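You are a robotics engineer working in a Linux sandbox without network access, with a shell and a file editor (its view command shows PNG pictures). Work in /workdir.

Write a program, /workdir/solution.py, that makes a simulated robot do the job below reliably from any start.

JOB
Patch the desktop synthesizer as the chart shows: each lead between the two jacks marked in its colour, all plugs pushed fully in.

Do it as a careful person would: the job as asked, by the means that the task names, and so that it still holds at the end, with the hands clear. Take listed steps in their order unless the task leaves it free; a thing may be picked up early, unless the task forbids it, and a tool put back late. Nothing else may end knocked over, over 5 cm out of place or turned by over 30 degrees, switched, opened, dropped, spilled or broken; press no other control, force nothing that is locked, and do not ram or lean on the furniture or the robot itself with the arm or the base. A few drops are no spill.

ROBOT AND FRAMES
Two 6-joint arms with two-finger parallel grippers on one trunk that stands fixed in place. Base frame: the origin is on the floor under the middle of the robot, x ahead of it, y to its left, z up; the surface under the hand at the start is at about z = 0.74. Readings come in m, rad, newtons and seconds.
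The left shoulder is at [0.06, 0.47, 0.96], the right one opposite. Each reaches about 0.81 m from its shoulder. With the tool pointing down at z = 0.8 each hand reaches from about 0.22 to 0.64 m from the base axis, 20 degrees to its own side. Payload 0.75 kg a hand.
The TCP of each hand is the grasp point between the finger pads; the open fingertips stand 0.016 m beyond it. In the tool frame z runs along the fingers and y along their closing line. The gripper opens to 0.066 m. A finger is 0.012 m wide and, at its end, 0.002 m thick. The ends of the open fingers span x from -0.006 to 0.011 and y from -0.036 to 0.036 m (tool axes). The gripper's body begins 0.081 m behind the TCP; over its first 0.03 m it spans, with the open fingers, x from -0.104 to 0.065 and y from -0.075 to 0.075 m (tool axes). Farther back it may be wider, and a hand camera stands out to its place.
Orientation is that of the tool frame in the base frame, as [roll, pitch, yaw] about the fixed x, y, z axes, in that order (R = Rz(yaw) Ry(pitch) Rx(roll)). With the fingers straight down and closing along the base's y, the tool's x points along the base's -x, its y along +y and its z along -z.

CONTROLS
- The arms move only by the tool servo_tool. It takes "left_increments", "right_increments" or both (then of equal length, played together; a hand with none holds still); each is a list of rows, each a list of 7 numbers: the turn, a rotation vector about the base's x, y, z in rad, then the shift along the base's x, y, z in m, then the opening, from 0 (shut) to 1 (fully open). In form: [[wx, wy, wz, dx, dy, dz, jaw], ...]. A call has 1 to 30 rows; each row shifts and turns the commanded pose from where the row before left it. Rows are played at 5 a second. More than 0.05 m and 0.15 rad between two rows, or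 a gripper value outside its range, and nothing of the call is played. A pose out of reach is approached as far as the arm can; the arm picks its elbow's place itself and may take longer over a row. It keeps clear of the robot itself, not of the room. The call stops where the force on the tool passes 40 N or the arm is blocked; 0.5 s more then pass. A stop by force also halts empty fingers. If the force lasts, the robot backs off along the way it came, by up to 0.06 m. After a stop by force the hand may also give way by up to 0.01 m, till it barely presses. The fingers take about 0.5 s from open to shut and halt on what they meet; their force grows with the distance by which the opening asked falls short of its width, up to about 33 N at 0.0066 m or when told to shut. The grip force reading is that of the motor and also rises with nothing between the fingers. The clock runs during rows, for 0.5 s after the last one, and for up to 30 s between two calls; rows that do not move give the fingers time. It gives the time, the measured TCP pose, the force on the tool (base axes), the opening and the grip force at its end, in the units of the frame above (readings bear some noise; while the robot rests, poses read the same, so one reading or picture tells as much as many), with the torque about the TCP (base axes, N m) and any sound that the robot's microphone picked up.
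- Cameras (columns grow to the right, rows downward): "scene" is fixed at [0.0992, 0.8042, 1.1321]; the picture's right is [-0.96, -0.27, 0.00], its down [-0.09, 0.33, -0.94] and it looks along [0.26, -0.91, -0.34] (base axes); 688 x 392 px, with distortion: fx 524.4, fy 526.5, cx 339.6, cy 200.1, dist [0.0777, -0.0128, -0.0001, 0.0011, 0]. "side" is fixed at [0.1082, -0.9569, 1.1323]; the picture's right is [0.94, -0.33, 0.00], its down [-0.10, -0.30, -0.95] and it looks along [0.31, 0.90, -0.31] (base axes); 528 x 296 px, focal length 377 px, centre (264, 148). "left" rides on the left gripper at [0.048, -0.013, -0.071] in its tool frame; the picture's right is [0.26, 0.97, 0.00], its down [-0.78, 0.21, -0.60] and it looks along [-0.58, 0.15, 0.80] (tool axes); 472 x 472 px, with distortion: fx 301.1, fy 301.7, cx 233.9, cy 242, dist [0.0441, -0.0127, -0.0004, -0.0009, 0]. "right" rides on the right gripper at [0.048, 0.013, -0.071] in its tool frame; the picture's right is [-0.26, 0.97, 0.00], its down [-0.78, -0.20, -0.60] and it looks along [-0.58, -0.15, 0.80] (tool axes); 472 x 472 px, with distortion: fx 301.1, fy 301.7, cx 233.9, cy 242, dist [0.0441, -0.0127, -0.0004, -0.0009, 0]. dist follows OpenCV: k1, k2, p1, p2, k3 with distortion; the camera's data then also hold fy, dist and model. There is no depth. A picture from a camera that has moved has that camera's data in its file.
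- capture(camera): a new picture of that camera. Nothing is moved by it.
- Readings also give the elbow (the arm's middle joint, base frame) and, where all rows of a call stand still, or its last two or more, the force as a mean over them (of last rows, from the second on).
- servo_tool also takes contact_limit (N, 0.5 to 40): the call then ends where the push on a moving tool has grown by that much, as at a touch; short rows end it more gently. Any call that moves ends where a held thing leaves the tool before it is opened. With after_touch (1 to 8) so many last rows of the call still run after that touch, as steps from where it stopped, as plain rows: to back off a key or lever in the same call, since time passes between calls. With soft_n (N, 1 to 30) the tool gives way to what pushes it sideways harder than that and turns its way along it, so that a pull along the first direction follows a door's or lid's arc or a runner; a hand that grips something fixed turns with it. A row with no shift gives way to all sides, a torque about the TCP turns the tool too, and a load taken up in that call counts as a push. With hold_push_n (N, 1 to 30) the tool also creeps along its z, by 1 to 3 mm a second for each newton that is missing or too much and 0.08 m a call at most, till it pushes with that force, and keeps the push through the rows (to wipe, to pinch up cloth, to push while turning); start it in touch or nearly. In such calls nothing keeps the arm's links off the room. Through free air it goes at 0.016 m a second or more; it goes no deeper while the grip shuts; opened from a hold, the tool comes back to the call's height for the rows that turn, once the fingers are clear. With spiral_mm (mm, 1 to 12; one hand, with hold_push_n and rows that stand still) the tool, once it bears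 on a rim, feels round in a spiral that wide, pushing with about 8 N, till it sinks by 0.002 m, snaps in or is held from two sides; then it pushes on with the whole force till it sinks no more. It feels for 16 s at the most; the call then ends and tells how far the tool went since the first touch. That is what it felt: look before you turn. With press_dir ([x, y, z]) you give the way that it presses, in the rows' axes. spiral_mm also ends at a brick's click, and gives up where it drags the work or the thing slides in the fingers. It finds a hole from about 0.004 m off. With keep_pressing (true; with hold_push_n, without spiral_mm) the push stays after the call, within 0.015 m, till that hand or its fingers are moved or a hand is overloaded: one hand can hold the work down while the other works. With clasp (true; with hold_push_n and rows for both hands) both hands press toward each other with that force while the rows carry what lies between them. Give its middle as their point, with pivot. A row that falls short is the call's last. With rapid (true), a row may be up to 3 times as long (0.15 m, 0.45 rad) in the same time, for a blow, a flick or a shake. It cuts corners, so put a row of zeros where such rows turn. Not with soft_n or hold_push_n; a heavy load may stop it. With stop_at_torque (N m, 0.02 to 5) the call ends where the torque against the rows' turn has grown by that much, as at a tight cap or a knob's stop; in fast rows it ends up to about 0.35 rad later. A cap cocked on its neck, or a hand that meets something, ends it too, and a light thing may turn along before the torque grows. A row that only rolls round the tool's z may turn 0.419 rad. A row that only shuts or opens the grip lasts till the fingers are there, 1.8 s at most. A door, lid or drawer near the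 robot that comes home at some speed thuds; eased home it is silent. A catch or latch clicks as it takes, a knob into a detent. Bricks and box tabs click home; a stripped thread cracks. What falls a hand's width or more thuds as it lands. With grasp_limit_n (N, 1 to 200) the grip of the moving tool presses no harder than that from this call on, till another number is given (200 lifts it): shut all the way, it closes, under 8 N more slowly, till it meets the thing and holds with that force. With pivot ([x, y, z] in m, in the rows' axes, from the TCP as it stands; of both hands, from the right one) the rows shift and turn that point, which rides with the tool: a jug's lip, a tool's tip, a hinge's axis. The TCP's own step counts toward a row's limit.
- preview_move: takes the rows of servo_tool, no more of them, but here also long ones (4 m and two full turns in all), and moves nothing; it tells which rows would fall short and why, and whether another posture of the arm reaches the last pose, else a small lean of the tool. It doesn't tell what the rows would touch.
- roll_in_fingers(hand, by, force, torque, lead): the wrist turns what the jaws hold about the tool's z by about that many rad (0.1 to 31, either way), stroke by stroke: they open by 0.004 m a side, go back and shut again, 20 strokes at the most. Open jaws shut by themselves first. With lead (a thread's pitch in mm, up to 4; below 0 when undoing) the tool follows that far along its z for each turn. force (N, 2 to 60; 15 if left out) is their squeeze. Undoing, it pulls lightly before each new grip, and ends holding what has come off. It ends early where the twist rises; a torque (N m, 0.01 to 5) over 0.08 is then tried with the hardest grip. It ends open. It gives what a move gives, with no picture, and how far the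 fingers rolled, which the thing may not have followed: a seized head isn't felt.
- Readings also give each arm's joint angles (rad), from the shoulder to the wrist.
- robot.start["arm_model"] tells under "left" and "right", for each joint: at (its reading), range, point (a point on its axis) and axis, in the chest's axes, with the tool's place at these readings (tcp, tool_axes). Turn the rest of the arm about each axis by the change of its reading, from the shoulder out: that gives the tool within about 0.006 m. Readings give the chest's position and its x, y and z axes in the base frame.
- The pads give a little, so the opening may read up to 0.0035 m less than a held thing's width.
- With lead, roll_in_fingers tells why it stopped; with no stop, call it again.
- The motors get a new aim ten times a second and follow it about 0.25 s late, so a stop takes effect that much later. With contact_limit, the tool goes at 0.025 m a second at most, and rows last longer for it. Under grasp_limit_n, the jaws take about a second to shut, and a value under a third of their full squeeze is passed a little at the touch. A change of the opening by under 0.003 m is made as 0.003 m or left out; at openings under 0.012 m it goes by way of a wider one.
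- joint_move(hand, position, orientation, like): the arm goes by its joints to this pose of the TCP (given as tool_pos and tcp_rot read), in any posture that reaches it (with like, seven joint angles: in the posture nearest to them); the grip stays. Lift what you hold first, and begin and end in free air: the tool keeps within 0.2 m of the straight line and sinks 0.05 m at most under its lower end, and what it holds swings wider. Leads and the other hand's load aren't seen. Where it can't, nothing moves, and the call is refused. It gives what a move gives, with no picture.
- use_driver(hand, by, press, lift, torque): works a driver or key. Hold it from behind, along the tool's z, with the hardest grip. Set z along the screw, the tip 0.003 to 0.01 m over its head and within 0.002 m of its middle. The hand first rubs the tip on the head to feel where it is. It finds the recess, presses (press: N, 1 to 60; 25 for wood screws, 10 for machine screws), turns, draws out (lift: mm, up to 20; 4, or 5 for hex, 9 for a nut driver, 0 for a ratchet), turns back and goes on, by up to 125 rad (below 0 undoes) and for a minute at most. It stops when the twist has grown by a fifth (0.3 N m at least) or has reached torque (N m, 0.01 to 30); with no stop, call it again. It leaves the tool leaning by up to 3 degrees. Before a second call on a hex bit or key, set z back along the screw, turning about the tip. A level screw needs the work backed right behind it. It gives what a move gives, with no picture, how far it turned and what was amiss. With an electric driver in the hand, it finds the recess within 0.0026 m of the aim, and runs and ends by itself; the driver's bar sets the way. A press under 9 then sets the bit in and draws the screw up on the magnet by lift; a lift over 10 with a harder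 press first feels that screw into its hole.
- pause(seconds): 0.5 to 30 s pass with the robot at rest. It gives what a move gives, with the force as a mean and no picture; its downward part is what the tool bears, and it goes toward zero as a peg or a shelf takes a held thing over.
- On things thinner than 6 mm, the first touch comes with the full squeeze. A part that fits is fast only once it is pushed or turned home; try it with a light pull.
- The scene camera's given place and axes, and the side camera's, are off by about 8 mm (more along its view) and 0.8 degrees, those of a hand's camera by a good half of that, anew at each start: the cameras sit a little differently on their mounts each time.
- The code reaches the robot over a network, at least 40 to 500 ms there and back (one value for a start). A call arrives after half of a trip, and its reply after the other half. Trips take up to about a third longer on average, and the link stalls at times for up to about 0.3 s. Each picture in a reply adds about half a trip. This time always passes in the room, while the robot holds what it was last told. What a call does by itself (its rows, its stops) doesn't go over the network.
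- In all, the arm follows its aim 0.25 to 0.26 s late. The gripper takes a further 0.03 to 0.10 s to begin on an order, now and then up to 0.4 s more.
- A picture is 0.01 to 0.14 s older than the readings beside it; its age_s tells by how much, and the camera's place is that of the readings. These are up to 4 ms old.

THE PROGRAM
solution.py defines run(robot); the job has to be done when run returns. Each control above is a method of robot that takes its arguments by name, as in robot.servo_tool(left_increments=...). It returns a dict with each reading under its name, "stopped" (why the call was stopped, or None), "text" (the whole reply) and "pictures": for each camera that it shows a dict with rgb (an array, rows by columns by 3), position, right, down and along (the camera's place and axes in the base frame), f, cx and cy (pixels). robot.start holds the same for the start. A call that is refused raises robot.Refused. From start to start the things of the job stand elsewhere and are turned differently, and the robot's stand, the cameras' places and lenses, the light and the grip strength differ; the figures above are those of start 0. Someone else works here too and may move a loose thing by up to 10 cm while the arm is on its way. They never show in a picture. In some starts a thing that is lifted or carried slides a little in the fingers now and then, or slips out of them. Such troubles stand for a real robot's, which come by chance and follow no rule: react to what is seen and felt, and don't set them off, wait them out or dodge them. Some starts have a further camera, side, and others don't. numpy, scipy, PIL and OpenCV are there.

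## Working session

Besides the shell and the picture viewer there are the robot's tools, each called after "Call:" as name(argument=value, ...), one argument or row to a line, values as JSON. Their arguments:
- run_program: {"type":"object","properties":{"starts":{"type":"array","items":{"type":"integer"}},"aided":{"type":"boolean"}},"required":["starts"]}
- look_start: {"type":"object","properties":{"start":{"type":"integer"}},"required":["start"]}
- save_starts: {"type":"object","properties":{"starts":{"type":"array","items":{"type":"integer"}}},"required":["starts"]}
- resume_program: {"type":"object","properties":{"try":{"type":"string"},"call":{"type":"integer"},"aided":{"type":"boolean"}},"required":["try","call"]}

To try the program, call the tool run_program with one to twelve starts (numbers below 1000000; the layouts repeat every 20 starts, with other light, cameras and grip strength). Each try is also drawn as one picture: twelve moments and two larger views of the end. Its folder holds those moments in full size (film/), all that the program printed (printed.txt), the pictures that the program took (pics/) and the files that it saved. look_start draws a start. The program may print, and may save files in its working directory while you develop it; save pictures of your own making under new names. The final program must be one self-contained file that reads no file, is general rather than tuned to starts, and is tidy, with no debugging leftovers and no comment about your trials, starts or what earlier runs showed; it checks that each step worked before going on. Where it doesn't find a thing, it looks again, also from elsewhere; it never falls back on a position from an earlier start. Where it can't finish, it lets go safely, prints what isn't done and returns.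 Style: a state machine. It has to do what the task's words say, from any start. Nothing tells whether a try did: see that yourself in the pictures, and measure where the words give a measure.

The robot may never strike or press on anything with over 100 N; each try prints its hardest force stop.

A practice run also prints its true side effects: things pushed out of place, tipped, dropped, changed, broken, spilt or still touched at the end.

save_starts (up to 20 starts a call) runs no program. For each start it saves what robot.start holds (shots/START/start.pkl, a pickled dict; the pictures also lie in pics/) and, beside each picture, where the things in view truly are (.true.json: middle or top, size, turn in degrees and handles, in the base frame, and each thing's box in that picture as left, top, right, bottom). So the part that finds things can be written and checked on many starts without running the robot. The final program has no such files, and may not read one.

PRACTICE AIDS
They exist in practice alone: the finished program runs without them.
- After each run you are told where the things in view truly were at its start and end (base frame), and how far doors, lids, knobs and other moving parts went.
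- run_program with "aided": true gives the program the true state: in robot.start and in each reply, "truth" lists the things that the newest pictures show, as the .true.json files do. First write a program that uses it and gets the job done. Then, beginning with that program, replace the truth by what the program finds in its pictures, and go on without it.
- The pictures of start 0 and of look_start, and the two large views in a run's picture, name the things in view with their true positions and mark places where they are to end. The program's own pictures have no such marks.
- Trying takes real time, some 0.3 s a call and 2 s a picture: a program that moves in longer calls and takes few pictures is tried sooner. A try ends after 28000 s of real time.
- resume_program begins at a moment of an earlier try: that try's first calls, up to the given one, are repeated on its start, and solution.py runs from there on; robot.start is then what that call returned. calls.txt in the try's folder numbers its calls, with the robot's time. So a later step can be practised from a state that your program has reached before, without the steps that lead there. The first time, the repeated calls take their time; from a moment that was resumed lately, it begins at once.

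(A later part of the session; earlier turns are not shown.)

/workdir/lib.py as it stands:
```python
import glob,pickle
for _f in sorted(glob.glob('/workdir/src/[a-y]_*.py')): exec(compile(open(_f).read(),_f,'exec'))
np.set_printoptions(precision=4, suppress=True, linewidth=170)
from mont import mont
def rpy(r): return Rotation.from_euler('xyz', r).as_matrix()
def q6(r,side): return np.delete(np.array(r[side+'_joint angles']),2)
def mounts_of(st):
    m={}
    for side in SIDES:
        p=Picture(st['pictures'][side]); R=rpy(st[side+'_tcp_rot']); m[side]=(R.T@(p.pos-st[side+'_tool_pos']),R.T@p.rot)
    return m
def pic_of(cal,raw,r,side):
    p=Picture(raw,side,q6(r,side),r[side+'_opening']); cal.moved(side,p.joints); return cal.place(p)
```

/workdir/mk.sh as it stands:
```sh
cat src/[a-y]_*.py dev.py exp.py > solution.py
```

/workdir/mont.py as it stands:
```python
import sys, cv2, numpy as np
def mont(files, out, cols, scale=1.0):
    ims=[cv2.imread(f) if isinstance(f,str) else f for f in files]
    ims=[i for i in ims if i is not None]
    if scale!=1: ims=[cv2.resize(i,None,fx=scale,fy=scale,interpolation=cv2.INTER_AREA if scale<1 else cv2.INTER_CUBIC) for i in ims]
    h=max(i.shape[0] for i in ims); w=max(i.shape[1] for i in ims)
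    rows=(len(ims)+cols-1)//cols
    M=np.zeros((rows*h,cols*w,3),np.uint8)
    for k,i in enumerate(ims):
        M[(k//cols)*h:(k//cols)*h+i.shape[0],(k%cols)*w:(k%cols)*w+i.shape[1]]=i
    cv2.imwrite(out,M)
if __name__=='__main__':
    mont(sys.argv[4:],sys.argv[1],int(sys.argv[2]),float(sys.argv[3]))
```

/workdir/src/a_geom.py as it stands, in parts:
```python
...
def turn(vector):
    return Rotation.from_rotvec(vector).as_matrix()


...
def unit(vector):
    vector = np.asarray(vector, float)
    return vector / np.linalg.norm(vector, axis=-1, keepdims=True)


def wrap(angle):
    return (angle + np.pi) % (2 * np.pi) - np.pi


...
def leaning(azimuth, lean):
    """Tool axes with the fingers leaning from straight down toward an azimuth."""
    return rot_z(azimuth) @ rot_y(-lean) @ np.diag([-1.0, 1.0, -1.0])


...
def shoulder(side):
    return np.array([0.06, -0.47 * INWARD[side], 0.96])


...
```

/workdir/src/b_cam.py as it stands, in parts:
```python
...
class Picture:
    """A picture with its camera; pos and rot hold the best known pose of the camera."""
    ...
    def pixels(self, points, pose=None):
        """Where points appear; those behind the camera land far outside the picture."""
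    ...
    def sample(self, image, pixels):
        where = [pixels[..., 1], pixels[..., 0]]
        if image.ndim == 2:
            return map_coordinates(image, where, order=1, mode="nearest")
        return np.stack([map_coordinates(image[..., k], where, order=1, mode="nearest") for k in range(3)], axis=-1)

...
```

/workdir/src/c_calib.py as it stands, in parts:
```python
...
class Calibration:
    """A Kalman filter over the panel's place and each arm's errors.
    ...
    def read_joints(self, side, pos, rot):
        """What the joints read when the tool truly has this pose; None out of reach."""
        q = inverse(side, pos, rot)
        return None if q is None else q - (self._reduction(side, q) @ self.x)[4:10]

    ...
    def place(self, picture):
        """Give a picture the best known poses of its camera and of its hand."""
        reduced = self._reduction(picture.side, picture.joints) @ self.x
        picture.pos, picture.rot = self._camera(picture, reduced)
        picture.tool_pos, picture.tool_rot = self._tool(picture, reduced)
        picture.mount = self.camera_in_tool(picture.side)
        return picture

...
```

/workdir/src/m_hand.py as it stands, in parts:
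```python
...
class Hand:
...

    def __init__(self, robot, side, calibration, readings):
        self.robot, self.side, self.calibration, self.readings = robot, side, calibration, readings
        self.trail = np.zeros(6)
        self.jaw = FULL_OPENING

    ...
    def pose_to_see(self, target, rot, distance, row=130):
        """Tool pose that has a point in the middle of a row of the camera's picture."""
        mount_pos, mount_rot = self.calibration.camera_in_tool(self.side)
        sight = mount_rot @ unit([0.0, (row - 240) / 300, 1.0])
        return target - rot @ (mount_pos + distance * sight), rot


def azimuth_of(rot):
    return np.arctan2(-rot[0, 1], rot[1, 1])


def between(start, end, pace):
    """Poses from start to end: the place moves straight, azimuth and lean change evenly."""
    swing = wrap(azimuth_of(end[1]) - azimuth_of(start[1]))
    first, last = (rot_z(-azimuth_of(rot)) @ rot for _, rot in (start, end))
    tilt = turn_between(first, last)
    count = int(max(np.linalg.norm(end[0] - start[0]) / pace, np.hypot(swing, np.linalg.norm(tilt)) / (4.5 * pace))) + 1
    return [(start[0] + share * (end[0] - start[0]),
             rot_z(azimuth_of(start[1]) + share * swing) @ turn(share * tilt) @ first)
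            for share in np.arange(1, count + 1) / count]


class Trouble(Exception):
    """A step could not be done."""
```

Call:
run_program(
  starts=[0,2,4,11,13,15],
  aided=true,
)

```text
start 0: the program ran to its end; ended at 43 s after 37 calls; force stops 0; side effects: none; picture: runs/005_start0/film.png
truly, at the start (base frame, m): green patch lead middle [0.356, 0.277, 0.751]; green patch plug middle [0.225, 0.292, 0.755], turned -89.0 degrees; green patch plug middle [0.225, 0.257, 0.755], turned -89.0 degrees; red patch lead middle [0.357, 0.207, 0.751]; red patch plug middle [0.226, 0.222, 0.755], turned -89.0 degrees; red patch plug middle [0.227, 0.187, 0.755], turned -89.0 degrees; white patch lead middle [0.358, 0.137, 0.751]; white patch plug middle [0.227, 0.152, 0.755], turned -89.0 degrees; white patch plug middle [0.228, 0.117, 0.755], turned -89.0 degrees; yellow patch lead middle [0.366, -0.283, 0.751]; yellow patch plug middle [0.235, -0.268, 0.755], turned -89.0 degrees; yellow patch plug middle [0.236, -0.303, 0.755], turned -89.0 degrees; orange patch lead middle [0.368, -0.353, 0.751]; orange patch plug middle [0.237, -0.338, 0.755], turned -89.0 degrees; orange patch plug middle [0.237, -0.373, 0.755], turned -89.0 degrees; blue patch lead middle [0.369, -0.423, 0.751]
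truly, at the end (base frame, m): green patch lead middle [0.356, 0.277, 0.751]; green patch plug middle [0.225, 0.292, 0.755], turned -89.0 degrees; green patch plug middle [0.225, 0.257, 0.755], turned -89.0 degrees; red patch lead middle [0.357, 0.207, 0.751]; red patch plug middle [0.226, 0.222, 0.755], turned -89.0 degrees; red patch plug middle [0.227, 0.187, 0.755], turned -89.0 degrees; white patch lead middle [0.358, 0.137, 0.751]; white patch plug middle [0.227, 0.152, 0.755], turned -89.0 degrees; white patch plug middle [0.228, 0.117, 0.755], turned -89.0 degrees; yellow patch lead middle [0.366, -0.283, 0.751]; yellow patch plug middle [0.235, -0.268, 0.755], turned -89.0 degrees; yellow patch plug middle [0.236, -0.303, 0.755], turned -89.0 degrees; orange patch lead middle [0.368, -0.353, 0.751]; orange patch plug middle [0.237, -0.338, 0.755], turned -89.0 degrees; orange patch plug middle [0.237, -0.373, 0.755], turned -89.0 degrees; blue patch lead middle [0.369, -0.423, 0.751]

start 2: the program ran to its end; ended at 9 s after 5 calls; force stops 0; side effects: none; picture: runs/005_start2/film.png
truly, at the start (base frame, m): green patch lead middle [0.47, 0.312, 0.751]; green patch plug middle [0.34, 0.331, 0.755], turned -91.0 degrees; green patch plug middle [0.339, 0.296, 0.755], turned -91.0 degrees; red patch lead middle [0.469, 0.242, 0.751]; red patch plug middle [0.339, 0.261, 0.755], turned -91.0 degrees; red patch plug middle [0.338, 0.226, 0.755], turned -91.0 degrees; white patch lead middle [0.469, 0.172, 0.751]; white patch plug middle [0.338, 0.191, 0.755], turned -91.0 degrees; white patch plug middle [0.338, 0.156, 0.755], turned -91.0 degrees; yellow patch lead middle [0.464, -0.248, 0.751]; yellow patch plug middle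 [0.333, -0.229, 0.755], turned -91.0 degrees; yellow patch plug middle [0.333, -0.264, 0.755], turned -91.0 degrees; orange patch lead middle [0.463, -0.318, 0.751]; orange patch plug middle [0.332, -0.299, 0.755], turned -91.0 degrees; orange patch plug middle [0.332, -0.334, 0.755], turned -91.0 degrees; blue patch lead middle [0.462, -0.388, 0.751]
truly, at the end (base frame, m): green patch lead middle [0.47, 0.312, 0.751]; green patch plug middle [0.34, 0.331, 0.755], turned -91.0 degrees; green patch plug middle [0.339, 0.296, 0.755], turned -91.0 degrees; red patch lead middle [0.469, 0.242, 0.751]; red patch plug middle [0.339, 0.261, 0.755], turned -91.0 degrees; red patch plug middle [0.338, 0.226, 0.755], turned -91.0 degrees; white patch lead middle [0.469, 0.172, 0.751]; white patch plug middle [0.338, 0.191, 0.755], turned -91.0 degrees; white patch plug middle [0.338, 0.156, 0.755], turned -91.0 degrees; yellow patch lead middle [0.464, -0.248, 0.751]; yellow patch plug middle [0.333, -0.229, 0.755], turned -91.0 degrees; yellow patch plug middle [0.333, -0.264, 0.755], turned -91.0 degrees; orange patch lead middle [0.463, -0.318, 0.751]; orange patch plug middle [0.332, -0.299, 0.755], turned -91.0 degrees; orange patch plug middle [0.332, -0.334, 0.755], turned -91.0 degrees; blue patch lead middle [0.462, -0.388, 0.751]
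Traceback (most recent call last):
  File "solution.py", line 688, in run
    go(h,h.pose_to_see(cal.from_panel([-0.03,-0.15*s,0]),leaning(0,-0.45),0.2,150)); _TAG[0]='cal'
    ~~^^^^^^^^^^^^^^^^^^^^^^^^^^^^^^^^^^^^^^^^^^^^^^^^^^^^^^^^^^^^^^^^^^^^^^^^^^^^^
  File "solution.py", line 674, in go
    h.move(pose); p,R=h.pose(); note(h.side,'err',((p-pose[0])*1000).round(1),np.degrees(turn_between(pose[1],R)).round(1))
    ~~~~~~^^^^^^
  File "solution.py", line 607, in move
    return self.play(self.steps_through(poses) + [np.zeros(6)], **options)
                     ~~~~~~~~~~~~~~~~~~^^^^^^^
  File "solution.py", line 592, in steps_through
    raise Trouble(f"the {self.side} hand can't reach {np.round(pos, 3)}")
<run_path>.Trouble: the left hand can't reach [0.452 0.102 0.906]

start 4: the program ran to its end; ended at 8 s after 5 calls; force stops 0; side effects: none; picture: runs/005_start4/film.png
truly, at the start (base frame, m): green patch lead middle [0.481, 0.327, 0.751]; green patch plug middle [0.35, 0.346, 0.755], turned -91.0 degrees; green patch plug middle [0.35, 0.311, 0.755], turned -91.0 degrees; red patch lead middle [0.48, 0.257, 0.751]; red patch plug middle [0.35, 0.276, 0.755], turned -91.0 degrees; red patch plug middle [0.349, 0.241, 0.755], turned -91.0 degrees; white patch lead middle [0.479, 0.187, 0.751]; white patch plug middle [0.349, 0.206, 0.755], turned -91.0 degrees; white patch plug middle [0.348, 0.171, 0.755], turned -91.0 degrees; yellow patch lead middle [0.475, -0.233, 0.751]; yellow patch plug middle [0.344, -0.214, 0.755], turned -91.0 degrees; yellow patch plug middle [0.344, -0.249, 0.755], turned -91.0 degrees; orange patch lead middle [0.474, -0.303, 0.751]; orange patch plug middle [0.344, -0.284, 0.755], turned -91.0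 degrees; orange patch plug middle [0.343, -0.319, 0.755], turned -91.0 degrees; blue patch lead middle [0.474, -0.373, 0.751]
truly, at the end (base frame, m): green patch lead middle [0.481, 0.327, 0.751]; green patch plug middle [0.35, 0.346, 0.755], turned -91.0 degrees; green patch plug middle [0.35, 0.311, 0.755], turned -91.0 degrees; red patch lead middle [0.48, 0.257, 0.751]; red patch plug middle [0.35, 0.276, 0.755], turned -91.0 degrees; red patch plug middle [0.349, 0.241, 0.755], turned -91.0 degrees; white patch lead middle [0.479, 0.187, 0.751]; white patch plug middle [0.349, 0.206, 0.755], turned -91.0 degrees; white patch plug middle [0.348, 0.171, 0.755], turned -91.0 degrees; yellow patch lead middle [0.475, -0.233, 0.751]; yellow patch plug middle [0.344, -0.214, 0.755], turned -91.0 degrees; yellow patch plug middle [0.344, -0.249, 0.755], turned -91.0 degrees; orange patch lead middle [0.474, -0.303, 0.751]; orange patch plug middle [0.344, -0.284, 0.755], turned -91.0 degrees; orange patch plug middle [0.343, -0.319, 0.755], turned -91.0 degrees; blue patch lead middle [0.474, -0.373, 0.751]
Traceback (most recent call last):
  File "solution.py", line 688, in run
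    go(h,h.pose_to_see(cal.from_panel([-0.03,-0.15*s,0]),leaning(0,-0.45),0.2,150)); _TAG[0]='cal'
    ~~^^^^^^^^^^^^^^^^^^^^^^^^^^^^^^^^^^^^^^^^^^^^^^^^^^^^^^^^^^^^^^^^^^^^^^^^^^^^^
  File "solution.py", line 674, in go
    h.move(pose); p,R=h.pose(); note(h.side,'err',((p-pose[0])*1000).round(1),np.degrees(turn_between(pose[1],R)).round(1))
    ~~~~~~^^^^^^
  File "solution.py", line 607, in move
    return self.play(self.steps_through(poses) + [np.zeros(6)], **options)
                     ~~~~~~~~~~~~~~~~~~^^^^^^^
  File "solution.py", line 592, in steps_through
    raise Trouble(f"the {self.side} hand can't reach {np.round(pos, 3)}")
<run_path>.Trouble: the left hand can't reach [0.471 0.128 0.906]

start 11: the program ran to its end; ended at 8 s after 5 calls; force stops 0; side effects: none; picture: runs/005_start11/film.png
truly, at the start (base frame, m): green patch lead middle [0.473, 0.219, 0.751]; green patch plug middle [0.342, 0.237, 0.755], turned -90.0 degrees; green patch plug middle [0.342, 0.202, 0.755], turned -90.0 degrees; red patch lead middle [0.472, 0.149, 0.751]; red patch plug middle [0.342, 0.167, 0.755], turned -90.0 degrees; red patch plug middle [0.342, 0.132, 0.755], turned -90.0 degrees; white patch lead middle [0.472, 0.079, 0.751]; white patch plug middle [0.341, 0.097, 0.755], turned -90.0 degrees; white patch plug middle [0.341, 0.062, 0.755], turned -90.0 degrees; yellow patch lead middle [0.469, -0.341, 0.751]; yellow patch plug middle [0.339, -0.323, 0.755], turned -90.0 degrees; yellow patch plug middle [0.338, -0.358, 0.755], turned -90.0 degrees; orange patch lead middle [0.469, -0.411, 0.751]; orange patch plug middle [0.338, -0.393, 0.755], turned -90.0 degrees; orange patch plug middle [0.338, -0.428, 0.755], turned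 -90.0 degrees; blue patch lead middle [0.468, -0.481, 0.751]
truly, at the end (base frame, m): green patch lead middle [0.473, 0.219, 0.751]; green patch plug middle [0.342, 0.237, 0.755], turned -90.0 degrees; green patch plug middle [0.342, 0.202, 0.755], turned -90.0 degrees; red patch lead middle [0.472, 0.149, 0.751]; red patch plug middle [0.342, 0.167, 0.755], turned -90.0 degrees; red patch plug middle [0.342, 0.132, 0.755], turned -90.0 degrees; white patch lead middle [0.472, 0.079, 0.751]; white patch plug middle [0.341, 0.097, 0.755], turned -90.0 degrees; white patch plug middle [0.341, 0.062, 0.755], turned -90.0 degrees; yellow patch lead middle [0.469, -0.341, 0.751]; yellow patch plug middle [0.339, -0.323, 0.755], turned -90.0 degrees; yellow patch plug middle [0.338, -0.358, 0.755], turned -90.0 degrees; orange patch lead middle [0.469, -0.411, 0.751]; orange patch plug middle [0.338, -0.393, 0.755], turned -90.0 degrees; orange patch plug middle [0.338, -0.428, 0.755], turned -90.0 degrees; blue patch lead middle [0.468, -0.481, 0.751]
Traceback (most recent call last):
  File "solution.py", line 688, in run
    go(h,h.pose_to_see(cal.from_panel([-0.03,-0.15*s,0]),leaning(0,-0.45),0.2,150)); _TAG[0]='cal'
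    ~~^^^^^^^^^^^^^^^^^^^^^^^^^^^^^^^^^^^^^^^^^^^^^^^^^^^^^^^^^^^^^^^^^^^^^^^^^^^^^
  File "solution.py", line 674, in go
    h.move(pose); p,R=h.pose(); note(h.side,'err',((p-pose[0])*1000).round(1),np.degrees(turn_between(pose[1],R)).round(1))
    ~~~~~~^^^^^^
  File "solution.py", line 607, in move
    return self.play(self.steps_through(poses) + [np.zeros(6)], **options)
                     ~~~~~~~~~~~~~~~~~~^^^^^^^
  File "solution.py", line 592, in steps_through
    raise Trouble(f"the {self.side} hand can't reach {np.round(pos, 3)}")
<run_path>.Trouble: the left hand can't reach [ 0.414 -0.02   0.92 ]

start 13: the program ran to its end; ended at 8 s after 5 calls; force stops 0; side effects: none; picture: runs/005_start13/film.png
truly, at the start (base frame, m): green patch lead middle [0.514, 0.265, 0.751]; green patch plug middle [0.384, 0.281, 0.755], turned -89.0 degrees; green patch plug middle [0.384, 0.246, 0.755], turned -89.0 degrees; red patch lead middle [0.515, 0.195, 0.751]; red patch plug middle [0.384, 0.211, 0.755], turned -89.0 degrees; red patch plug middle [0.385, 0.176, 0.755], turned -89.0 degrees; white patch lead middle [0.516, 0.125, 0.751]; white patch plug middle [0.385, 0.141, 0.755], turned -89.0 degrees; white patch plug middle [0.385, 0.106, 0.755], turned -89.0 degrees; yellow patch lead middle [0.52, -0.295, 0.751]; yellow patch plug middle [0.389, -0.279, 0.755], turned -89.0 degrees; yellow patch plug middle [0.39, -0.314, 0.755], turned -89.0 degrees; orange patch lead middle [0.521, -0.365, 0.751]; orange patch plug middle [0.39, -0.349, 0.755], turned -89.0 degrees; orange patch plug middle [0.39, -0.384, 0.755], turned -89.0 degrees; blue patch lead middle [0.522, -0.436, 0.751]
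truly, at the end (base frame, m): green patch lead middle [0.514, 0.265, 0.751]; green patch plug middle [0.384, 0.281, 0.755], turned -89.0 degrees; green patch plug middle [0.384, 0.246, 0.755], turned -89.0 degrees; red patch lead middle [0.515, 0.195, 0.751]; red patch plug middle [0.384, 0.211, 0.755], turned -89.0 degrees; red patch plug middle [0.385, 0.176, 0.755], turned -89.0 degrees; white patch lead middle [0.516, 0.125, 0.751]; white patch plug middle [0.385, 0.141, 0.755], turned -89.0 degrees; white patch plug middle [0.385, 0.106, 0.755], turned -89.0 degrees; yellow patch lead middle [0.52, -0.295, 0.751]; yellow patch plug middle [0.389, -0.279, 0.755], turned -89.0 degrees; yellow patch plug middle [0.39, -0.314, 0.755], turned -89.0 degrees; orange patch lead middle [0.521, -0.365, 0.751]; orange patch plug middle [0.39, -0.349, 0.755], turned -89.0 degrees; orange patch plug middle [0.39, -0.384, 0.755], turned -89.0 degrees; blue patch lead middle [0.522, -0.436, 0.751]
Traceback (most recent call last):
  File "solution.py", line 688, in run
    go(h,h.pose_to_see(cal.from_panel([-0.03,-0.15*s,0]),leaning(0,-0.45),0.2,150)); _TAG[0]='cal'
    ~~^^^^^^^^^^^^^^^^^^^^^^^^^^^^^^^^^^^^^^^^^^^^^^^^^^^^^^^^^^^^^^^^^^^^^^^^^^^^^
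  File "solution.py", line 674, in go
    h.move(pose); p,R=h.pose(); note(h.side,'err',((p-pose[0])*1000).round(1),np.degrees(turn_between(pose[1],R)).round(1))
    ~~~~~~^^^^^^
  File "solution.py", line 607, in move
    return self.play(self.steps_through(poses) + [np.zeros(6)], **options)
                     ~~~~~~~~~~~~~~~~~~^^^^^^^
  File "solution.py", line 592, in steps_through
    raise Trouble(f"the {self.side} hand can't reach {np.round(pos, 3)}")
<run_path>.Trouble: the left hand can't reach [0.449 0.017 0.919]

start 15: the program ran to its end; ended at 29 s after 19 calls; force stops 0; side effects: none; picture: runs/005_start15/film.png
truly, at the start (base frame, m): green patch lead middle [0.474, 0.379, 0.751]; green patch plug middle [0.343, 0.397, 0.755], turned -90.0 degrees; green patch plug middle [0.343, 0.362, 0.755], turned -90.0 degrees; red patch lead middle [0.474, 0.309, 0.751]; red patch plug middle [0.343, 0.327, 0.755], turned -90.0 degrees; red patch plug middle [0.343, 0.292, 0.755], turned -90.0 degrees; white patch lead middle [0.474, 0.239, 0.751]; white patch plug middle [0.343, 0.257, 0.755], turned -90.0 degrees; white patch plug middle [0.343, 0.222, 0.755], turned -90.0 degrees; yellow patch lead middle [0.473, -0.181, 0.751]; yellow patch plug middle [0.343, -0.163, 0.755], turned -90.0 degrees; yellow patch plug middle [0.343, -0.198, 0.755], turned -90.0 degrees; orange patch lead middle [0.473, -0.251, 0.751]; orange patch plug middle [0.342, -0.233, 0.755], turned -90.0 degrees; orange patch plug middle [0.342, -0.268, 0.755], turned -90.0 degrees; blue patch lead middle [0.473, -0.321, 0.751]
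truly, at the end (base frame, m): green patch lead middle [0.474, 0.379, 0.751]; green patch plug middle [0.343, 0.397, 0.755], turned -90.0 degrees; green patch plug middle [0.343, 0.362, 0.755], turned -90.0 degrees; red patch lead middle [0.474, 0.309, 0.751]; red patch plug middle [0.343, 0.327, 0.755], turned -90.0 degrees; red patch plug middle [0.343, 0.292, 0.755], turned -90.0 degrees; white patch lead middle [0.474, 0.239, 0.751]; white patch plug middle [0.343, 0.257, 0.755], turned -90.0 degrees; white patch plug middle [0.343, 0.222, 0.755], turned -90.0 degrees; yellow patch lead middle [0.473, -0.181, 0.751]; yellow patch plug middle [0.343, -0.163, 0.755], turned -90.0 degrees; yellow patch plug middle [0.343, -0.198, 0.755], turned -90.0 degrees; orange patch lead middle [0.473, -0.251, 0.751]; orange patch plug middle [0.342, -0.233, 0.755], turned -90.0 degrees; orange patch plug middle [0.342, -0.268, 0.755], turned -90.0 degrees; blue patch lead middle [0.473, -0.321, 0.751]
Traceback (most recent call last):
  File "solution.py", line 680, in run
    go(h,h.pose_to_see(tgt,leaning(-0.26*s,0.1),0.30,150)); _TAG[0]='locate'
    ~~^^^^^^^^^^^^^^^^^^^^^^^^^^^^^^^^^^^^^^^^^^^^^^^^^^^^
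  File "solution.py", line 674, in go
    h.move(pose); p,R=h.pose(); note(h.side,'err',((p-pose[0])*1000).round(1),np.degrees(turn_between(pose[1],R)).round(1))
    ~~~~~~^^^^^^
  File "solution.py", line 607, in move
    return self.play(self.steps_through(poses) + [np.zeros(6)], **options)
                     ~~~~~~~~~~~~~~~~~~^^^^^^^
  File "solution.py", line 592, in steps_through
    raise Trouble(f"the {self.side} hand can't reach {np.round(pos, 3)}")
<run_path>.Trouble: the right hand can't reach [0.384 0.    0.996]
```

```bash
cd /workdir; python3 - <<'E'
s=open('src/m_hand.py').read()
s=s.replace('''        return target - rot @ (mount_pos + distance * sight), rot

''','''        return target - rot @ (mount_pos + distance * sight), rot

    def reaches(self, pose):
        """Whether the arm takes a pose well away from its limits and from a stretched wrist."""
        q = self.calibration.read_joints(self.side, *pose)
        return q is not None and bool(np.all((q > self.LOW) & (q < self.HIGH)))

    def view_of(self, target, azimuth, lean, distance, row=130):
        """The reachable pose nearest to the wished one from which the camera sees a point."""
        outward = np.arctan2(*(target - shoulder(self.side))[1::-1])
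        changes = itertools.product(np.arange(0, 1.1, 0.1), np.arange(0, 1.1, 0.25))
        for more, share in sorted(changes, key=lambda change: change[0] + 0.3 * change[1]):
            pose = self.pose_to_see(target, leaning(azimuth + share * wrap(outward - azimuth), lean + more), distance, row)
            if self.reaches(pose):
                return pose
        raise Trouble(f"the {self.side} hand can't get a view of {np.round(target, 2)}")

''')
s=s.replace('''    def __init__(self, robot, side, calibration, readings):''','''    LOW = np.array([-2.0, -1.2, 0.55, -2.7, 0.22, -2.9])
    HIGH = np.array([2.0, 1.15, 2.8, 2.7, 2.1, 2.9])

    def __init__(self, robot, side, calibration, readings):''')
open('src/m_hand.py','w').write(s)
import re
s=open('exp.py').read()
s=re.sub(r'h\.pose_to_see\((.*?),leaning\((.*?),(.*?)\),',r'h.view_of(\1,\2,\3,',s)
open('exp.py','w').write(s)
E
sh mk.sh; grep view_of exp.py; cat runs/005_start0/out.txt
```

```text
                go(h,h.view_of(tgt,-0.26*s,0.1,0.30,150)); _TAG[0]='locate'
                go(h,h.view_of(cal.from_panel([0,-0.05*s,0]),az*s,lean,d,100)); _TAG[0]='cal'
                go(h,h.view_of(cal.from_panel([0.236,0,0.085]),-0.1*s,0.9,0.33,115)); _TAG[0]='chart'; h.look()
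            go(h,h.view_of(cal.from_panel([-0.03,-0.15*s,0]),0,-0.45,0.2,150)); _TAG[0]='cal'
            go(h,h.view_of(cal.from_panel([-0.115,-0.28*s,-0.036]),0,-0.5,0.22,150)); _TAG[0]='plugs'; h.look()
            go(h,h.view_of(cal.from_panel([-0.115,-0.28*s,-0.036]),0,-0.7,0.15,150))
[2 p-1 t4.5] left err [-0.3 -0.7 -5. ] [ 0.4 -0.3 -0.3]
[3 p0 t4.5] locate 0 [0.43  0.    0.791 0.   ]
[4 p0 t6.3] left err [-3.1 -1.9  1.4] [ 0.5 -0.2 -0.1]
[5 p1 t6.3] locate 8 [ 0.3405 -0.074   0.7916  0.0462]
[6 p1 t8.6] left err [ 0.9  4.8 -0.3] [-0.3  1.1 -0.2]
[7 p2 t8.6] track 12
[8 p2 t11.6] left err [ 3.2 -0.9  1. ] [0.4 0.1 0.8]
[9 p3 t11.6] track 4
[10 p3 t13.9] left err [-4.  -0.1  4.9] [-0.1 -0.4 -0. ]
[12 p4 t15.6] left err [ 0.1  0.6 -0.6] [-0.5  0.1  0.5]
[20 p7 t25.1] right err [ 0.5 -0.1 -6.7] [-1.4 -0.2  0.1]
[21 p8 t25.1] locate 11 [ 0.3456 -0.069   0.7926  0.0292]
[22 p8 t27.4] right err [-2.  -2.   5.2] [0.2 0.5 0.5]
[23 p9 t27.4] track 11
[24 p9 t29.8] right err [ 1.7  2.2 -8.2] [-1.2 -0.1  0.2]
[26 p10 t33.3] right err [ 2.4 -3.8  6.1] [-0.7  0.6 -1.2]
[27 p11 t33.3] track 4
[28 p11 t35.6] right err [-2.9  1.6  5. ] [ 0.3 -0.4 -0.1]
[30 p12 t37.3] right err [-1.3  0.2 -1.2] [0.3 0.  0.2]
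```

Call:
run_program(
  starts=[2,4,11,13,15,8],
  aided=true,
)

```text
start 2: the program ran to its end; ended at 53 s after 35 calls; force stops 0; side effects: none; picture: runs/006_start2/film.png
truly, at the start (base frame, m): green patch lead middle [0.47, 0.312, 0.751]; green patch plug middle [0.34, 0.331, 0.755], turned -91.0 degrees; green patch plug middle [0.339, 0.296, 0.755], turned -91.0 degrees; red patch lead middle [0.469, 0.242, 0.751]; red patch plug middle [0.339, 0.261, 0.755], turned -91.0 degrees; red patch plug middle [0.338, 0.226, 0.755], turned -91.0 degrees; white patch lead middle [0.469, 0.172, 0.751]; white patch plug middle [0.338, 0.191, 0.755], turned -91.0 degrees; white patch plug middle [0.338, 0.156, 0.755], turned -91.0 degrees; yellow patch lead middle [0.464, -0.248, 0.751]; yellow patch plug middle [0.333, -0.229, 0.755], turned -91.0 degrees; yellow patch plug middle [0.333, -0.264, 0.755], turned -91.0 degrees; orange patch lead middle [0.463, -0.318, 0.751]; orange patch plug middle [0.332, -0.299, 0.755], turned -91.0 degrees; orange patch plug middle [0.332, -0.334, 0.755], turned -91.0 degrees; blue patch lead middle [0.462, -0.388, 0.751]
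truly, at the end (base frame, m): green patch lead middle [0.47, 0.312, 0.751]; green patch plug middle [0.34, 0.331, 0.755], turned -91.0 degrees; green patch plug middle [0.339, 0.296, 0.755], turned -91.0 degrees; red patch lead middle [0.469, 0.242, 0.751]; red patch plug middle [0.339, 0.261, 0.755], turned -91.0 degrees; red patch plug middle [0.338, 0.226, 0.755], turned -91.0 degrees; white patch lead middle [0.469, 0.172, 0.751]; white patch plug middle [0.338, 0.191, 0.755], turned -91.0 degrees; white patch plug middle [0.338, 0.156, 0.755], turned -91.0 degrees; yellow patch lead middle [0.464, -0.248, 0.751]; yellow patch plug middle [0.333, -0.229, 0.755], turned -91.0 degrees; yellow patch plug middle [0.333, -0.264, 0.755], turned -91.0 degrees; orange patch lead middle [0.463, -0.318, 0.751]; orange patch plug middle [0.332, -0.299, 0.755], turned -91.0 degrees; orange patch plug middle [0.332, -0.334, 0.755], turned -91.0 degrees; blue patch lead middle [0.462, -0.388, 0.751]

start 4: the program ran to its end; ended at 46 s after 35 calls; force stops 0; side effects: none; picture: runs/006_start4/film.png
truly, at the start (base frame, m): green patch lead middle [0.481, 0.327, 0.751]; green patch plug middle [0.35, 0.346, 0.755], turned -91.0 degrees; green patch plug middle [0.35, 0.311, 0.755], turned -91.0 degrees; red patch lead middle [0.48, 0.257, 0.751]; red patch plug middle [0.35, 0.276, 0.755], turned -91.0 degrees; red patch plug middle [0.349, 0.241, 0.755], turned -91.0 degrees; white patch lead middle [0.479, 0.187, 0.751]; white patch plug middle [0.349, 0.206, 0.755], turned -91.0 degrees; white patch plug middle [0.348, 0.171, 0.755], turned -91.0 degrees; yellow patch lead middle [0.475, -0.233, 0.751]; yellow patch plug middle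 [0.344, -0.214, 0.755], turned -91.0 degrees; yellow patch plug middle [0.344, -0.249, 0.755], turned -91.0 degrees; orange patch lead middle [0.474, -0.303, 0.751]; orange patch plug middle [0.344, -0.284, 0.755], turned -91.0 degrees; orange patch plug middle [0.343, -0.319, 0.755], turned -91.0 degrees; blue patch lead middle [0.474, -0.373, 0.751]
truly, at the end (base frame, m): green patch lead middle [0.481, 0.327, 0.751]; green patch plug middle [0.35, 0.346, 0.755], turned -91.0 degrees; green patch plug middle [0.35, 0.311, 0.755], turned -91.0 degrees; red patch lead middle [0.48, 0.257, 0.751]; red patch plug middle [0.35, 0.276, 0.755], turned -91.0 degrees; red patch plug middle [0.349, 0.241, 0.755], turned -91.0 degrees; white patch lead middle [0.479, 0.187, 0.751]; white patch plug middle [0.349, 0.206, 0.755], turned -91.0 degrees; white patch plug middle [0.348, 0.171, 0.755], turned -91.0 degrees; yellow patch lead middle [0.475, -0.233, 0.751]; yellow patch plug middle [0.344, -0.214, 0.755], turned -91.0 degrees; yellow patch plug middle [0.344, -0.249, 0.755], turned -91.0 degrees; orange patch lead middle [0.474, -0.303, 0.751]; orange patch plug middle [0.344, -0.284, 0.755], turned -91.0 degrees; orange patch plug middle [0.343, -0.319, 0.755], turned -91.0 degrees; blue patch lead middle [0.474, -0.373, 0.751]

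start 11: the program ran to its end; ended at 56 s after 35 calls; force stops 0; side effects: none; picture: runs/006_start11/film.png
truly, at the start (base frame, m): green patch lead middle [0.473, 0.219, 0.751]; green patch plug middle [0.342, 0.237, 0.755], turned -90.0 degrees; green patch plug middle [0.342, 0.202, 0.755], turned -90.0 degrees; red patch lead middle [0.472, 0.149, 0.751]; red patch plug middle [0.342, 0.167, 0.755], turned -90.0 degrees; red patch plug middle [0.342, 0.132, 0.755], turned -90.0 degrees; white patch lead middle [0.472, 0.079, 0.751]; white patch plug middle [0.341, 0.097, 0.755], turned -90.0 degrees; white patch plug middle [0.341, 0.062, 0.755], turned -90.0 degrees; yellow patch lead middle [0.469, -0.341, 0.751]; yellow patch plug middle [0.339, -0.323, 0.755], turned -90.0 degrees; yellow patch plug middle [0.338, -0.358, 0.755], turned -90.0 degrees; orange patch lead middle [0.469, -0.411, 0.751]; orange patch plug middle [0.338, -0.393, 0.755], turned -90.0 degrees; orange patch plug middle [0.338, -0.428, 0.755], turned -90.0 degrees; blue patch lead middle [0.468, -0.481, 0.751]
truly, at the end (base frame, m): green patch lead middle [0.473, 0.219, 0.751]; green patch plug middle [0.342, 0.237, 0.755], turned -90.0 degrees; green patch plug middle [0.342, 0.202, 0.755], turned -90.0 degrees; red patch lead middle [0.472, 0.149, 0.751]; red patch plug middle [0.342, 0.167, 0.755], turned -90.0 degrees; red patch plug middle [0.342, 0.132, 0.755], turned -90.0 degrees; white patch lead middle [0.472, 0.079, 0.751]; white patch plug middle [0.341, 0.097, 0.755], turned -90.0 degrees; white patch plug middle [0.341, 0.062, 0.755], turned -90.0 degrees; yellow patch lead middle [0.469, -0.341, 0.751]; yellow patch plug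 middle [0.339, -0.323, 0.755], turned -90.0 degrees; yellow patch plug middle [0.338, -0.358, 0.755], turned -90.0 degrees; orange patch lead middle [0.469, -0.411, 0.751]; orange patch plug middle [0.338, -0.393, 0.755], turned -90.0 degrees; orange patch plug middle [0.338, -0.428, 0.755], turned -90.0 degrees; blue patch lead middle [0.468, -0.481, 0.751]

start 13: the program ran to its end; ended at 49 s after 35 calls; force stops 0; side effects: none; picture: runs/006_start13/film.png
truly, at the start (base frame, m): green patch lead middle [0.514, 0.265, 0.751]; green patch plug middle [0.384, 0.281, 0.755], turned -89.0 degrees; green patch plug middle [0.384, 0.246, 0.755], turned -89.0 degrees; red patch lead middle [0.515, 0.195, 0.751]; red patch plug middle [0.384, 0.211, 0.755], turned -89.0 degrees; red patch plug middle [0.385, 0.176, 0.755], turned -89.0 degrees; white patch lead middle [0.516, 0.125, 0.751]; white patch plug middle [0.385, 0.141, 0.755], turned -89.0 degrees; white patch plug middle [0.385, 0.106, 0.755], turned -89.0 degrees; yellow patch lead middle [0.52, -0.295, 0.751]; yellow patch plug middle [0.389, -0.279, 0.755], turned -89.0 degrees; yellow patch plug middle [0.39, -0.314, 0.755], turned -89.0 degrees; orange patch lead middle [0.521, -0.365, 0.751]; orange patch plug middle [0.39, -0.349, 0.755], turned -89.0 degrees; orange patch plug middle [0.39, -0.384, 0.755], turned -89.0 degrees; blue patch lead middle [0.522, -0.436, 0.751]
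truly, at the end (base frame, m): green patch lead middle [0.514, 0.265, 0.751]; green patch plug middle [0.384, 0.281, 0.755], turned -89.0 degrees; green patch plug middle [0.384, 0.246, 0.755], turned -89.0 degrees; red patch lead middle [0.515, 0.195, 0.751]; red patch plug middle [0.384, 0.211, 0.755], turned -89.0 degrees; red patch plug middle [0.385, 0.176, 0.755], turned -89.0 degrees; white patch lead middle [0.516, 0.125, 0.751]; white patch plug middle [0.385, 0.141, 0.755], turned -89.0 degrees; white patch plug middle [0.385, 0.106, 0.755], turned -89.0 degrees; yellow patch lead middle [0.52, -0.295, 0.751]; yellow patch plug middle [0.389, -0.279, 0.755], turned -89.0 degrees; yellow patch plug middle [0.39, -0.314, 0.755], turned -89.0 degrees; orange patch lead middle [0.521, -0.365, 0.751]; orange patch plug middle [0.39, -0.349, 0.755], turned -89.0 degrees; orange patch plug middle [0.39, -0.384, 0.755], turned -89.0 degrees; blue patch lead middle [0.522, -0.436, 0.751]

start 15: the program ran to its end; ended at 52 s after 35 calls; force stops 0; side effects: none; picture: runs/006_start15/film.png
truly, at the start (base frame, m): green patch lead middle [0.474, 0.379, 0.751]; green patch plug middle [0.343, 0.397, 0.755], turned -90.0 degrees; green patch plug middle [0.343, 0.362, 0.755], turned -90.0 degrees; red patch lead middle [0.474, 0.309, 0.751]; red patch plug middle [0.343, 0.327, 0.755], turned -90.0 degrees; red patch plug middle [0.343, 0.292, 0.755], turned -90.0 degrees; white patch lead middle [0.474, 0.239, 0.751]; white patch plug middle [0.343, 0.257, 0.755], turned -90.0 degrees; white patch plug middle [0.343, 0.222, 0.755], turned -90.0 degrees; yellow patch lead middle [0.473, -0.181, 0.751]; yellow patch plug middle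 [0.343, -0.163, 0.755], turned -90.0 degrees; yellow patch plug middle [0.343, -0.198, 0.755], turned -90.0 degrees; orange patch lead middle [0.473, -0.251, 0.751]; orange patch plug middle [0.342, -0.233, 0.755], turned -90.0 degrees; orange patch plug middle [0.342, -0.268, 0.755], turned -90.0 degrees; blue patch lead middle [0.473, -0.321, 0.751]
truly, at the end (base frame, m): green patch lead middle [0.474, 0.379, 0.751]; green patch plug middle [0.343, 0.397, 0.755], turned -90.0 degrees; green patch plug middle [0.343, 0.362, 0.755], turned -90.0 degrees; red patch lead middle [0.474, 0.309, 0.751]; red patch plug middle [0.343, 0.327, 0.755], turned -90.0 degrees; red patch plug middle [0.343, 0.292, 0.755], turned -90.0 degrees; white patch lead middle [0.474, 0.239, 0.751]; white patch plug middle [0.343, 0.257, 0.755], turned -90.0 degrees; white patch plug middle [0.343, 0.222, 0.755], turned -90.0 degrees; yellow patch lead middle [0.473, -0.181, 0.751]; yellow patch plug middle [0.343, -0.163, 0.755], turned -90.0 degrees; yellow patch plug middle [0.343, -0.198, 0.755], turned -90.0 degrees; orange patch lead middle [0.473, -0.251, 0.751]; orange patch plug middle [0.342, -0.233, 0.755], turned -90.0 degrees; orange patch plug middle [0.342, -0.268, 0.755], turned -90.0 degrees; blue patch lead middle [0.473, -0.321, 0.751]

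start 8: the program ran to its end; ended at 49 s after 35 calls; force stops 0; side effects: none; picture: runs/006_start8/film.png
truly, at the start (base frame, m): green patch lead middle [0.459, 0.32, 0.751]; green patch plug middle [0.328, 0.338, 0.755], turned -90.0 degrees; green patch plug middle [0.328, 0.303, 0.755], turned -90.0 degrees; red patch lead middle [0.458, 0.25, 0.751]; red patch plug middle [0.328, 0.268, 0.755], turned -90.0 degrees; red patch plug middle [0.328, 0.233, 0.755], turned -90.0 degrees; white patch lead middle [0.458, 0.18, 0.751]; white patch plug middle [0.327, 0.198, 0.755], turned -90.0 degrees; white patch plug middle [0.327, 0.163, 0.755], turned -90.0 degrees; yellow patch lead middle [0.456, -0.24, 0.751]; yellow patch plug middle [0.325, -0.222, 0.755], turned -90.0 degrees; yellow patch plug middle [0.325, -0.257, 0.755], turned -90.0 degrees; orange patch lead middle [0.455, -0.31, 0.751]; orange patch plug middle [0.324, -0.292, 0.755], turned -90.0 degrees; orange patch plug middle [0.324, -0.327, 0.755], turned -90.0 degrees; blue patch lead middle [0.455, -0.38, 0.751]
truly, at the end (base frame, m): green patch lead middle [0.459, 0.32, 0.751]; green patch plug middle [0.328, 0.338, 0.755], turned -90.0 degrees; green patch plug middle [0.328, 0.303, 0.755], turned -90.0 degrees; red patch lead middle [0.458, 0.25, 0.751]; red patch plug middle [0.328, 0.268, 0.755], turned -90.0 degrees; red patch plug middle [0.328, 0.233, 0.755], turned -90.0 degrees; white patch lead middle [0.458, 0.18, 0.751]; white patch plug middle [0.327, 0.198, 0.755], turned -90.0 degrees; white patch plug middle [0.327, 0.163, 0.755], turned -90.0 degrees; yellow patch lead middle [0.456, -0.24, 0.751]; yellow patch plug middle [0.325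, -0.222, 0.755], turned -90.0 degrees; yellow patch plug middle [0.325, -0.257, 0.755], turned -90.0 degrees; orange patch lead middle [0.455, -0.31, 0.751]; orange patch plug middle [0.324, -0.292, 0.755], turned -90.0 degrees; orange patch plug middle [0.324, -0.327, 0.755], turned -90.0 degrees; blue patch lead middle [0.455, -0.38, 0.751]
```

```bash
cd /workdir; cat >> lib.py <<'E'
def load(run):
    return pickle.load(open(glob.glob(f'/workdir/runs/{run}*/log.pkl')[0] if not run.endswith('/') else f'/workdir/runs/{run}log.pkl','rb'))
def replay(L,i):
    d=L['pics'][i]; cal=Calibration(mounts_of(L['start']) if 'mounts' not in L else L['mounts']); cal.x=d['x'].copy(); cal.cov=d['cov'].astype(float)
    return cal,cal.place(Picture(d['raw'],d['side'],d['joints'],d['opening']))
E
cat > t9.py <<'E'
from lib import *
import scipy.sparse as sp
from scipy.optimize import least_squares
def edges(m,g):
    xa,xb,t,a1,b1,s,gg=m; P=[];T=[];I=[]; g=g+gg
    for sg in (-1,1):
        A=np.array([xa,sg*(g+t),.016]); d=np.array([a1,sg*b1,-1])
        for u in np.linspace(.002,.02,9): P.append(A+u*d); T.append(d); I.append([-1,0,0])
        for u in np.linspace(.2,.8,5): P.append([xa+(xb-xa)*u,sg*g,.016]); T.append([1,0,0]); I.append([0,sg,-1])
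        d=np.array([-s,0,-1])
        for u in np.linspace(.003,.035,9): P.append(np.array([xb,sg*g,.016])+u*d); T.append(d); I.append([0,sg,0])
    return np.array(P),np.array(T,float),np.array(I,float)
V=[];n=0;ims=[]
for run in ['005_start0/']+[f'006_start{s}/' for s in (2,4,11,13,15,8)]:
    L=load(run); M=mounts_of(L['start'])
    for i,d in enumerate(L['pics']):
        if d['tag'] in('fingers','plugs'):
            cal,p=replay(L,i); p.m=M[p.side]; p.key=n+(p.side=='right'); p.G=cv2.GaussianBlur(np.log(p.grey+15),(0,0),1.0)
            if p.opening>.02: V.append(p)
    n+=2
def pr(v,mt,X): return v.pixels(X,(v.m[0]+mt[:3],turn(mt[3:])@v.m[1]))
def geo(v,mt,m):
    P,T,I=edges(m,v.opening/2); u=pr(v,mt,P); t=unit(pr(v,mt,P+T*1e-4)-u)
    n=np.c_[t[:,1],-t[:,0]]; n*=-np.sign(((pr(v,mt,P+I*1e-4)-u)*n).sum(1))[:,None]; return u,n
m=np.array([.008,-.002,.002,.2,.5,.18,0]); M=np.zeros((n,6))
for it in range(6):
    obs=[]
    for v in V:
        u,nn=geo(v,M[v.key],m)
        if it<3:
            gr=np.mgrid[-30:31,-30:31].reshape(2,-1).T
            for h in (slice(0,23),slice(23,46)):
                q=u[h][None]+gr[:,None]; sc=np.clip(v.sample(v.G,q+2*nn[h])-v.sample(v.G,q-2*nn[h]),-.1,.3).sum(1); u[h]+=gr[sc.argmax()]
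        Ln=[8,6,4,4,3,3][it]; k=np.arange(-Ln,Ln+.1,.25); q=u[:,None]+k[None,:,None]*nn[:,None]
        E=np.exp(v.G); d=v.sample(E,q+nn[:,None])-v.sample(E,q-nn[:,None]); j=d.argmax(1)
        obs.append((u+k[j][:,None]*nn,nn,(d.max(1)>6)*1.))
    def res(x):
        MM=x[7:].reshape(-1,6); PP={o:edges(x[:7],o/2)[0] for o in set(v.opening for v in V)}
        return np.concatenate([((pr(v,MM[v.key],PP[v.opening])-o[0])*o[1]).sum(1)*o[2] for v,o in zip(V,obs)]+[(MM/np.r_[[.003]*3,[.006]*3]).ravel()])
    r=least_squares(res,np.r_[m,M.ravel()],loss='soft_l1',f_scale=.5,x_scale='jac',max_nfev=12); m=r.x[:7]; M=r.x[7:].reshape(-1,6)
    print(m,np.median(abs(r.fun)),M.mean(0)*1000,M.std(0)*1000)
print((M*1000).round(1))
for v in V[2:18:2]:
    im=cv2.resize(v.rgb[110:330,60:410,::-1].astype(np.uint8),None,fx=1.3,fy=1.3)
    for q in geo(v,M[v.key],m)[0]: cv2.circle(im,tuple(np.round((q-[60,110]+.5)*1.3-.5).astype(int)),1,(0,0,255),-1)
    ims.append(im)
mont(ims,'v/a.png',4)
E
time python3 t9.py
```

```text
[ 0.0078 -0.002   0.0015  0.1895  0.4678  0.1785 -0.0001] 1.470558886075351 [-0.2718  0.3885 -0.3602 -2.4722  1.6729 -2.2312] [ 2.1195  1.0499  2.5164  5.6266 12.6064  7.5366]
[ 0.0075 -0.0021  0.0009  0.2212  0.3955  0.1725  0.0002] 0.7325329104847731 [-0.0428  0.3037 -2.6646 -1.8098  1.6281 -7.9065] [ 2.944   1.0924  4.2489  7.5747 11.0024 13.2377]
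[ 0.0061 -0.0029  0.0027  0.2464  0.3198  0.1629  0.0003] 0.6150400960755299 [-0.4534  0.0895 -2.8569 -3.4772 -0.3885 -9.2115] [ 3.3714  1.4589  4.4172 12.8101  7.509  13.2777]
[ 0.0054 -0.0037  0.0032  0.2944  0.2166  0.1585  0.0007] 0.5373629303911365 [-0.3667  0.4935 -4.0457 -0.5534 -1.0838 -6.829 ] [ 3.2969  1.7006  4.4582 16.1159  8.1854 10.3783]
[ 0.0058 -0.0038  0.0022  0.2819  0.2361  0.1582  0.0008] 0.4510706690032241 [-0.329   0.5002 -4.5136 -0.9452  0.5387 -6.2105] [ 3.5061  2.1102  4.4322 18.332   6.1517 10.3924]
[ 0.0056 -0.0039  0.0025  0.2941  0.2045  0.1589  0.0008] 0.45391805927174667 [-0.4081  0.5638 -4.5778 -0.6564  0.5253 -5.5804] [ 3.4796  2.1502  4.4322 18.6201  6.2942  9.3367]
[[ -5.1   1.2   2.4   8.6  -3.6 -20.6]
 [ -6.3  -1.9  -0.4 -12.4 -13.2   6.6]
 [ -2.9   2.6  -5.1  14.3  -1.3  -2.9]
 [  4.7  -2.9  -9.1 -15.7   3.1  -4.9]
 [  3.    3.3  -4.8  18.2  -0.9   5.2]
 [  2.6  -1.5  -4.5  -6.8   1.5  -4.4]
 [  0.9   1.4  -5.1  25.8  -3.4   3.7]
 [  0.1  -0.3  -2.2  -3.4  -1.5   8.9]
 [ -5.7   2.9  -3.6  17.7  -1.9  -4.6]
 [ -2.4  -2.1  -5.9 -22.9  -1.1 -10.1]
 [  4.    3.9 -12.9  16.3  13.   -8.9]
 [  2.2  -1.3   1.4 -34.1   7.5  -9. ]
 [ -0.8   0.8 -12.6  11.9  10.6 -13.6]
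 [  0.1   2.   -1.6 -26.6  -1.3 -23.4]]
real	0m11.808s
user	0m16.389s
sys	0m0.160s
```

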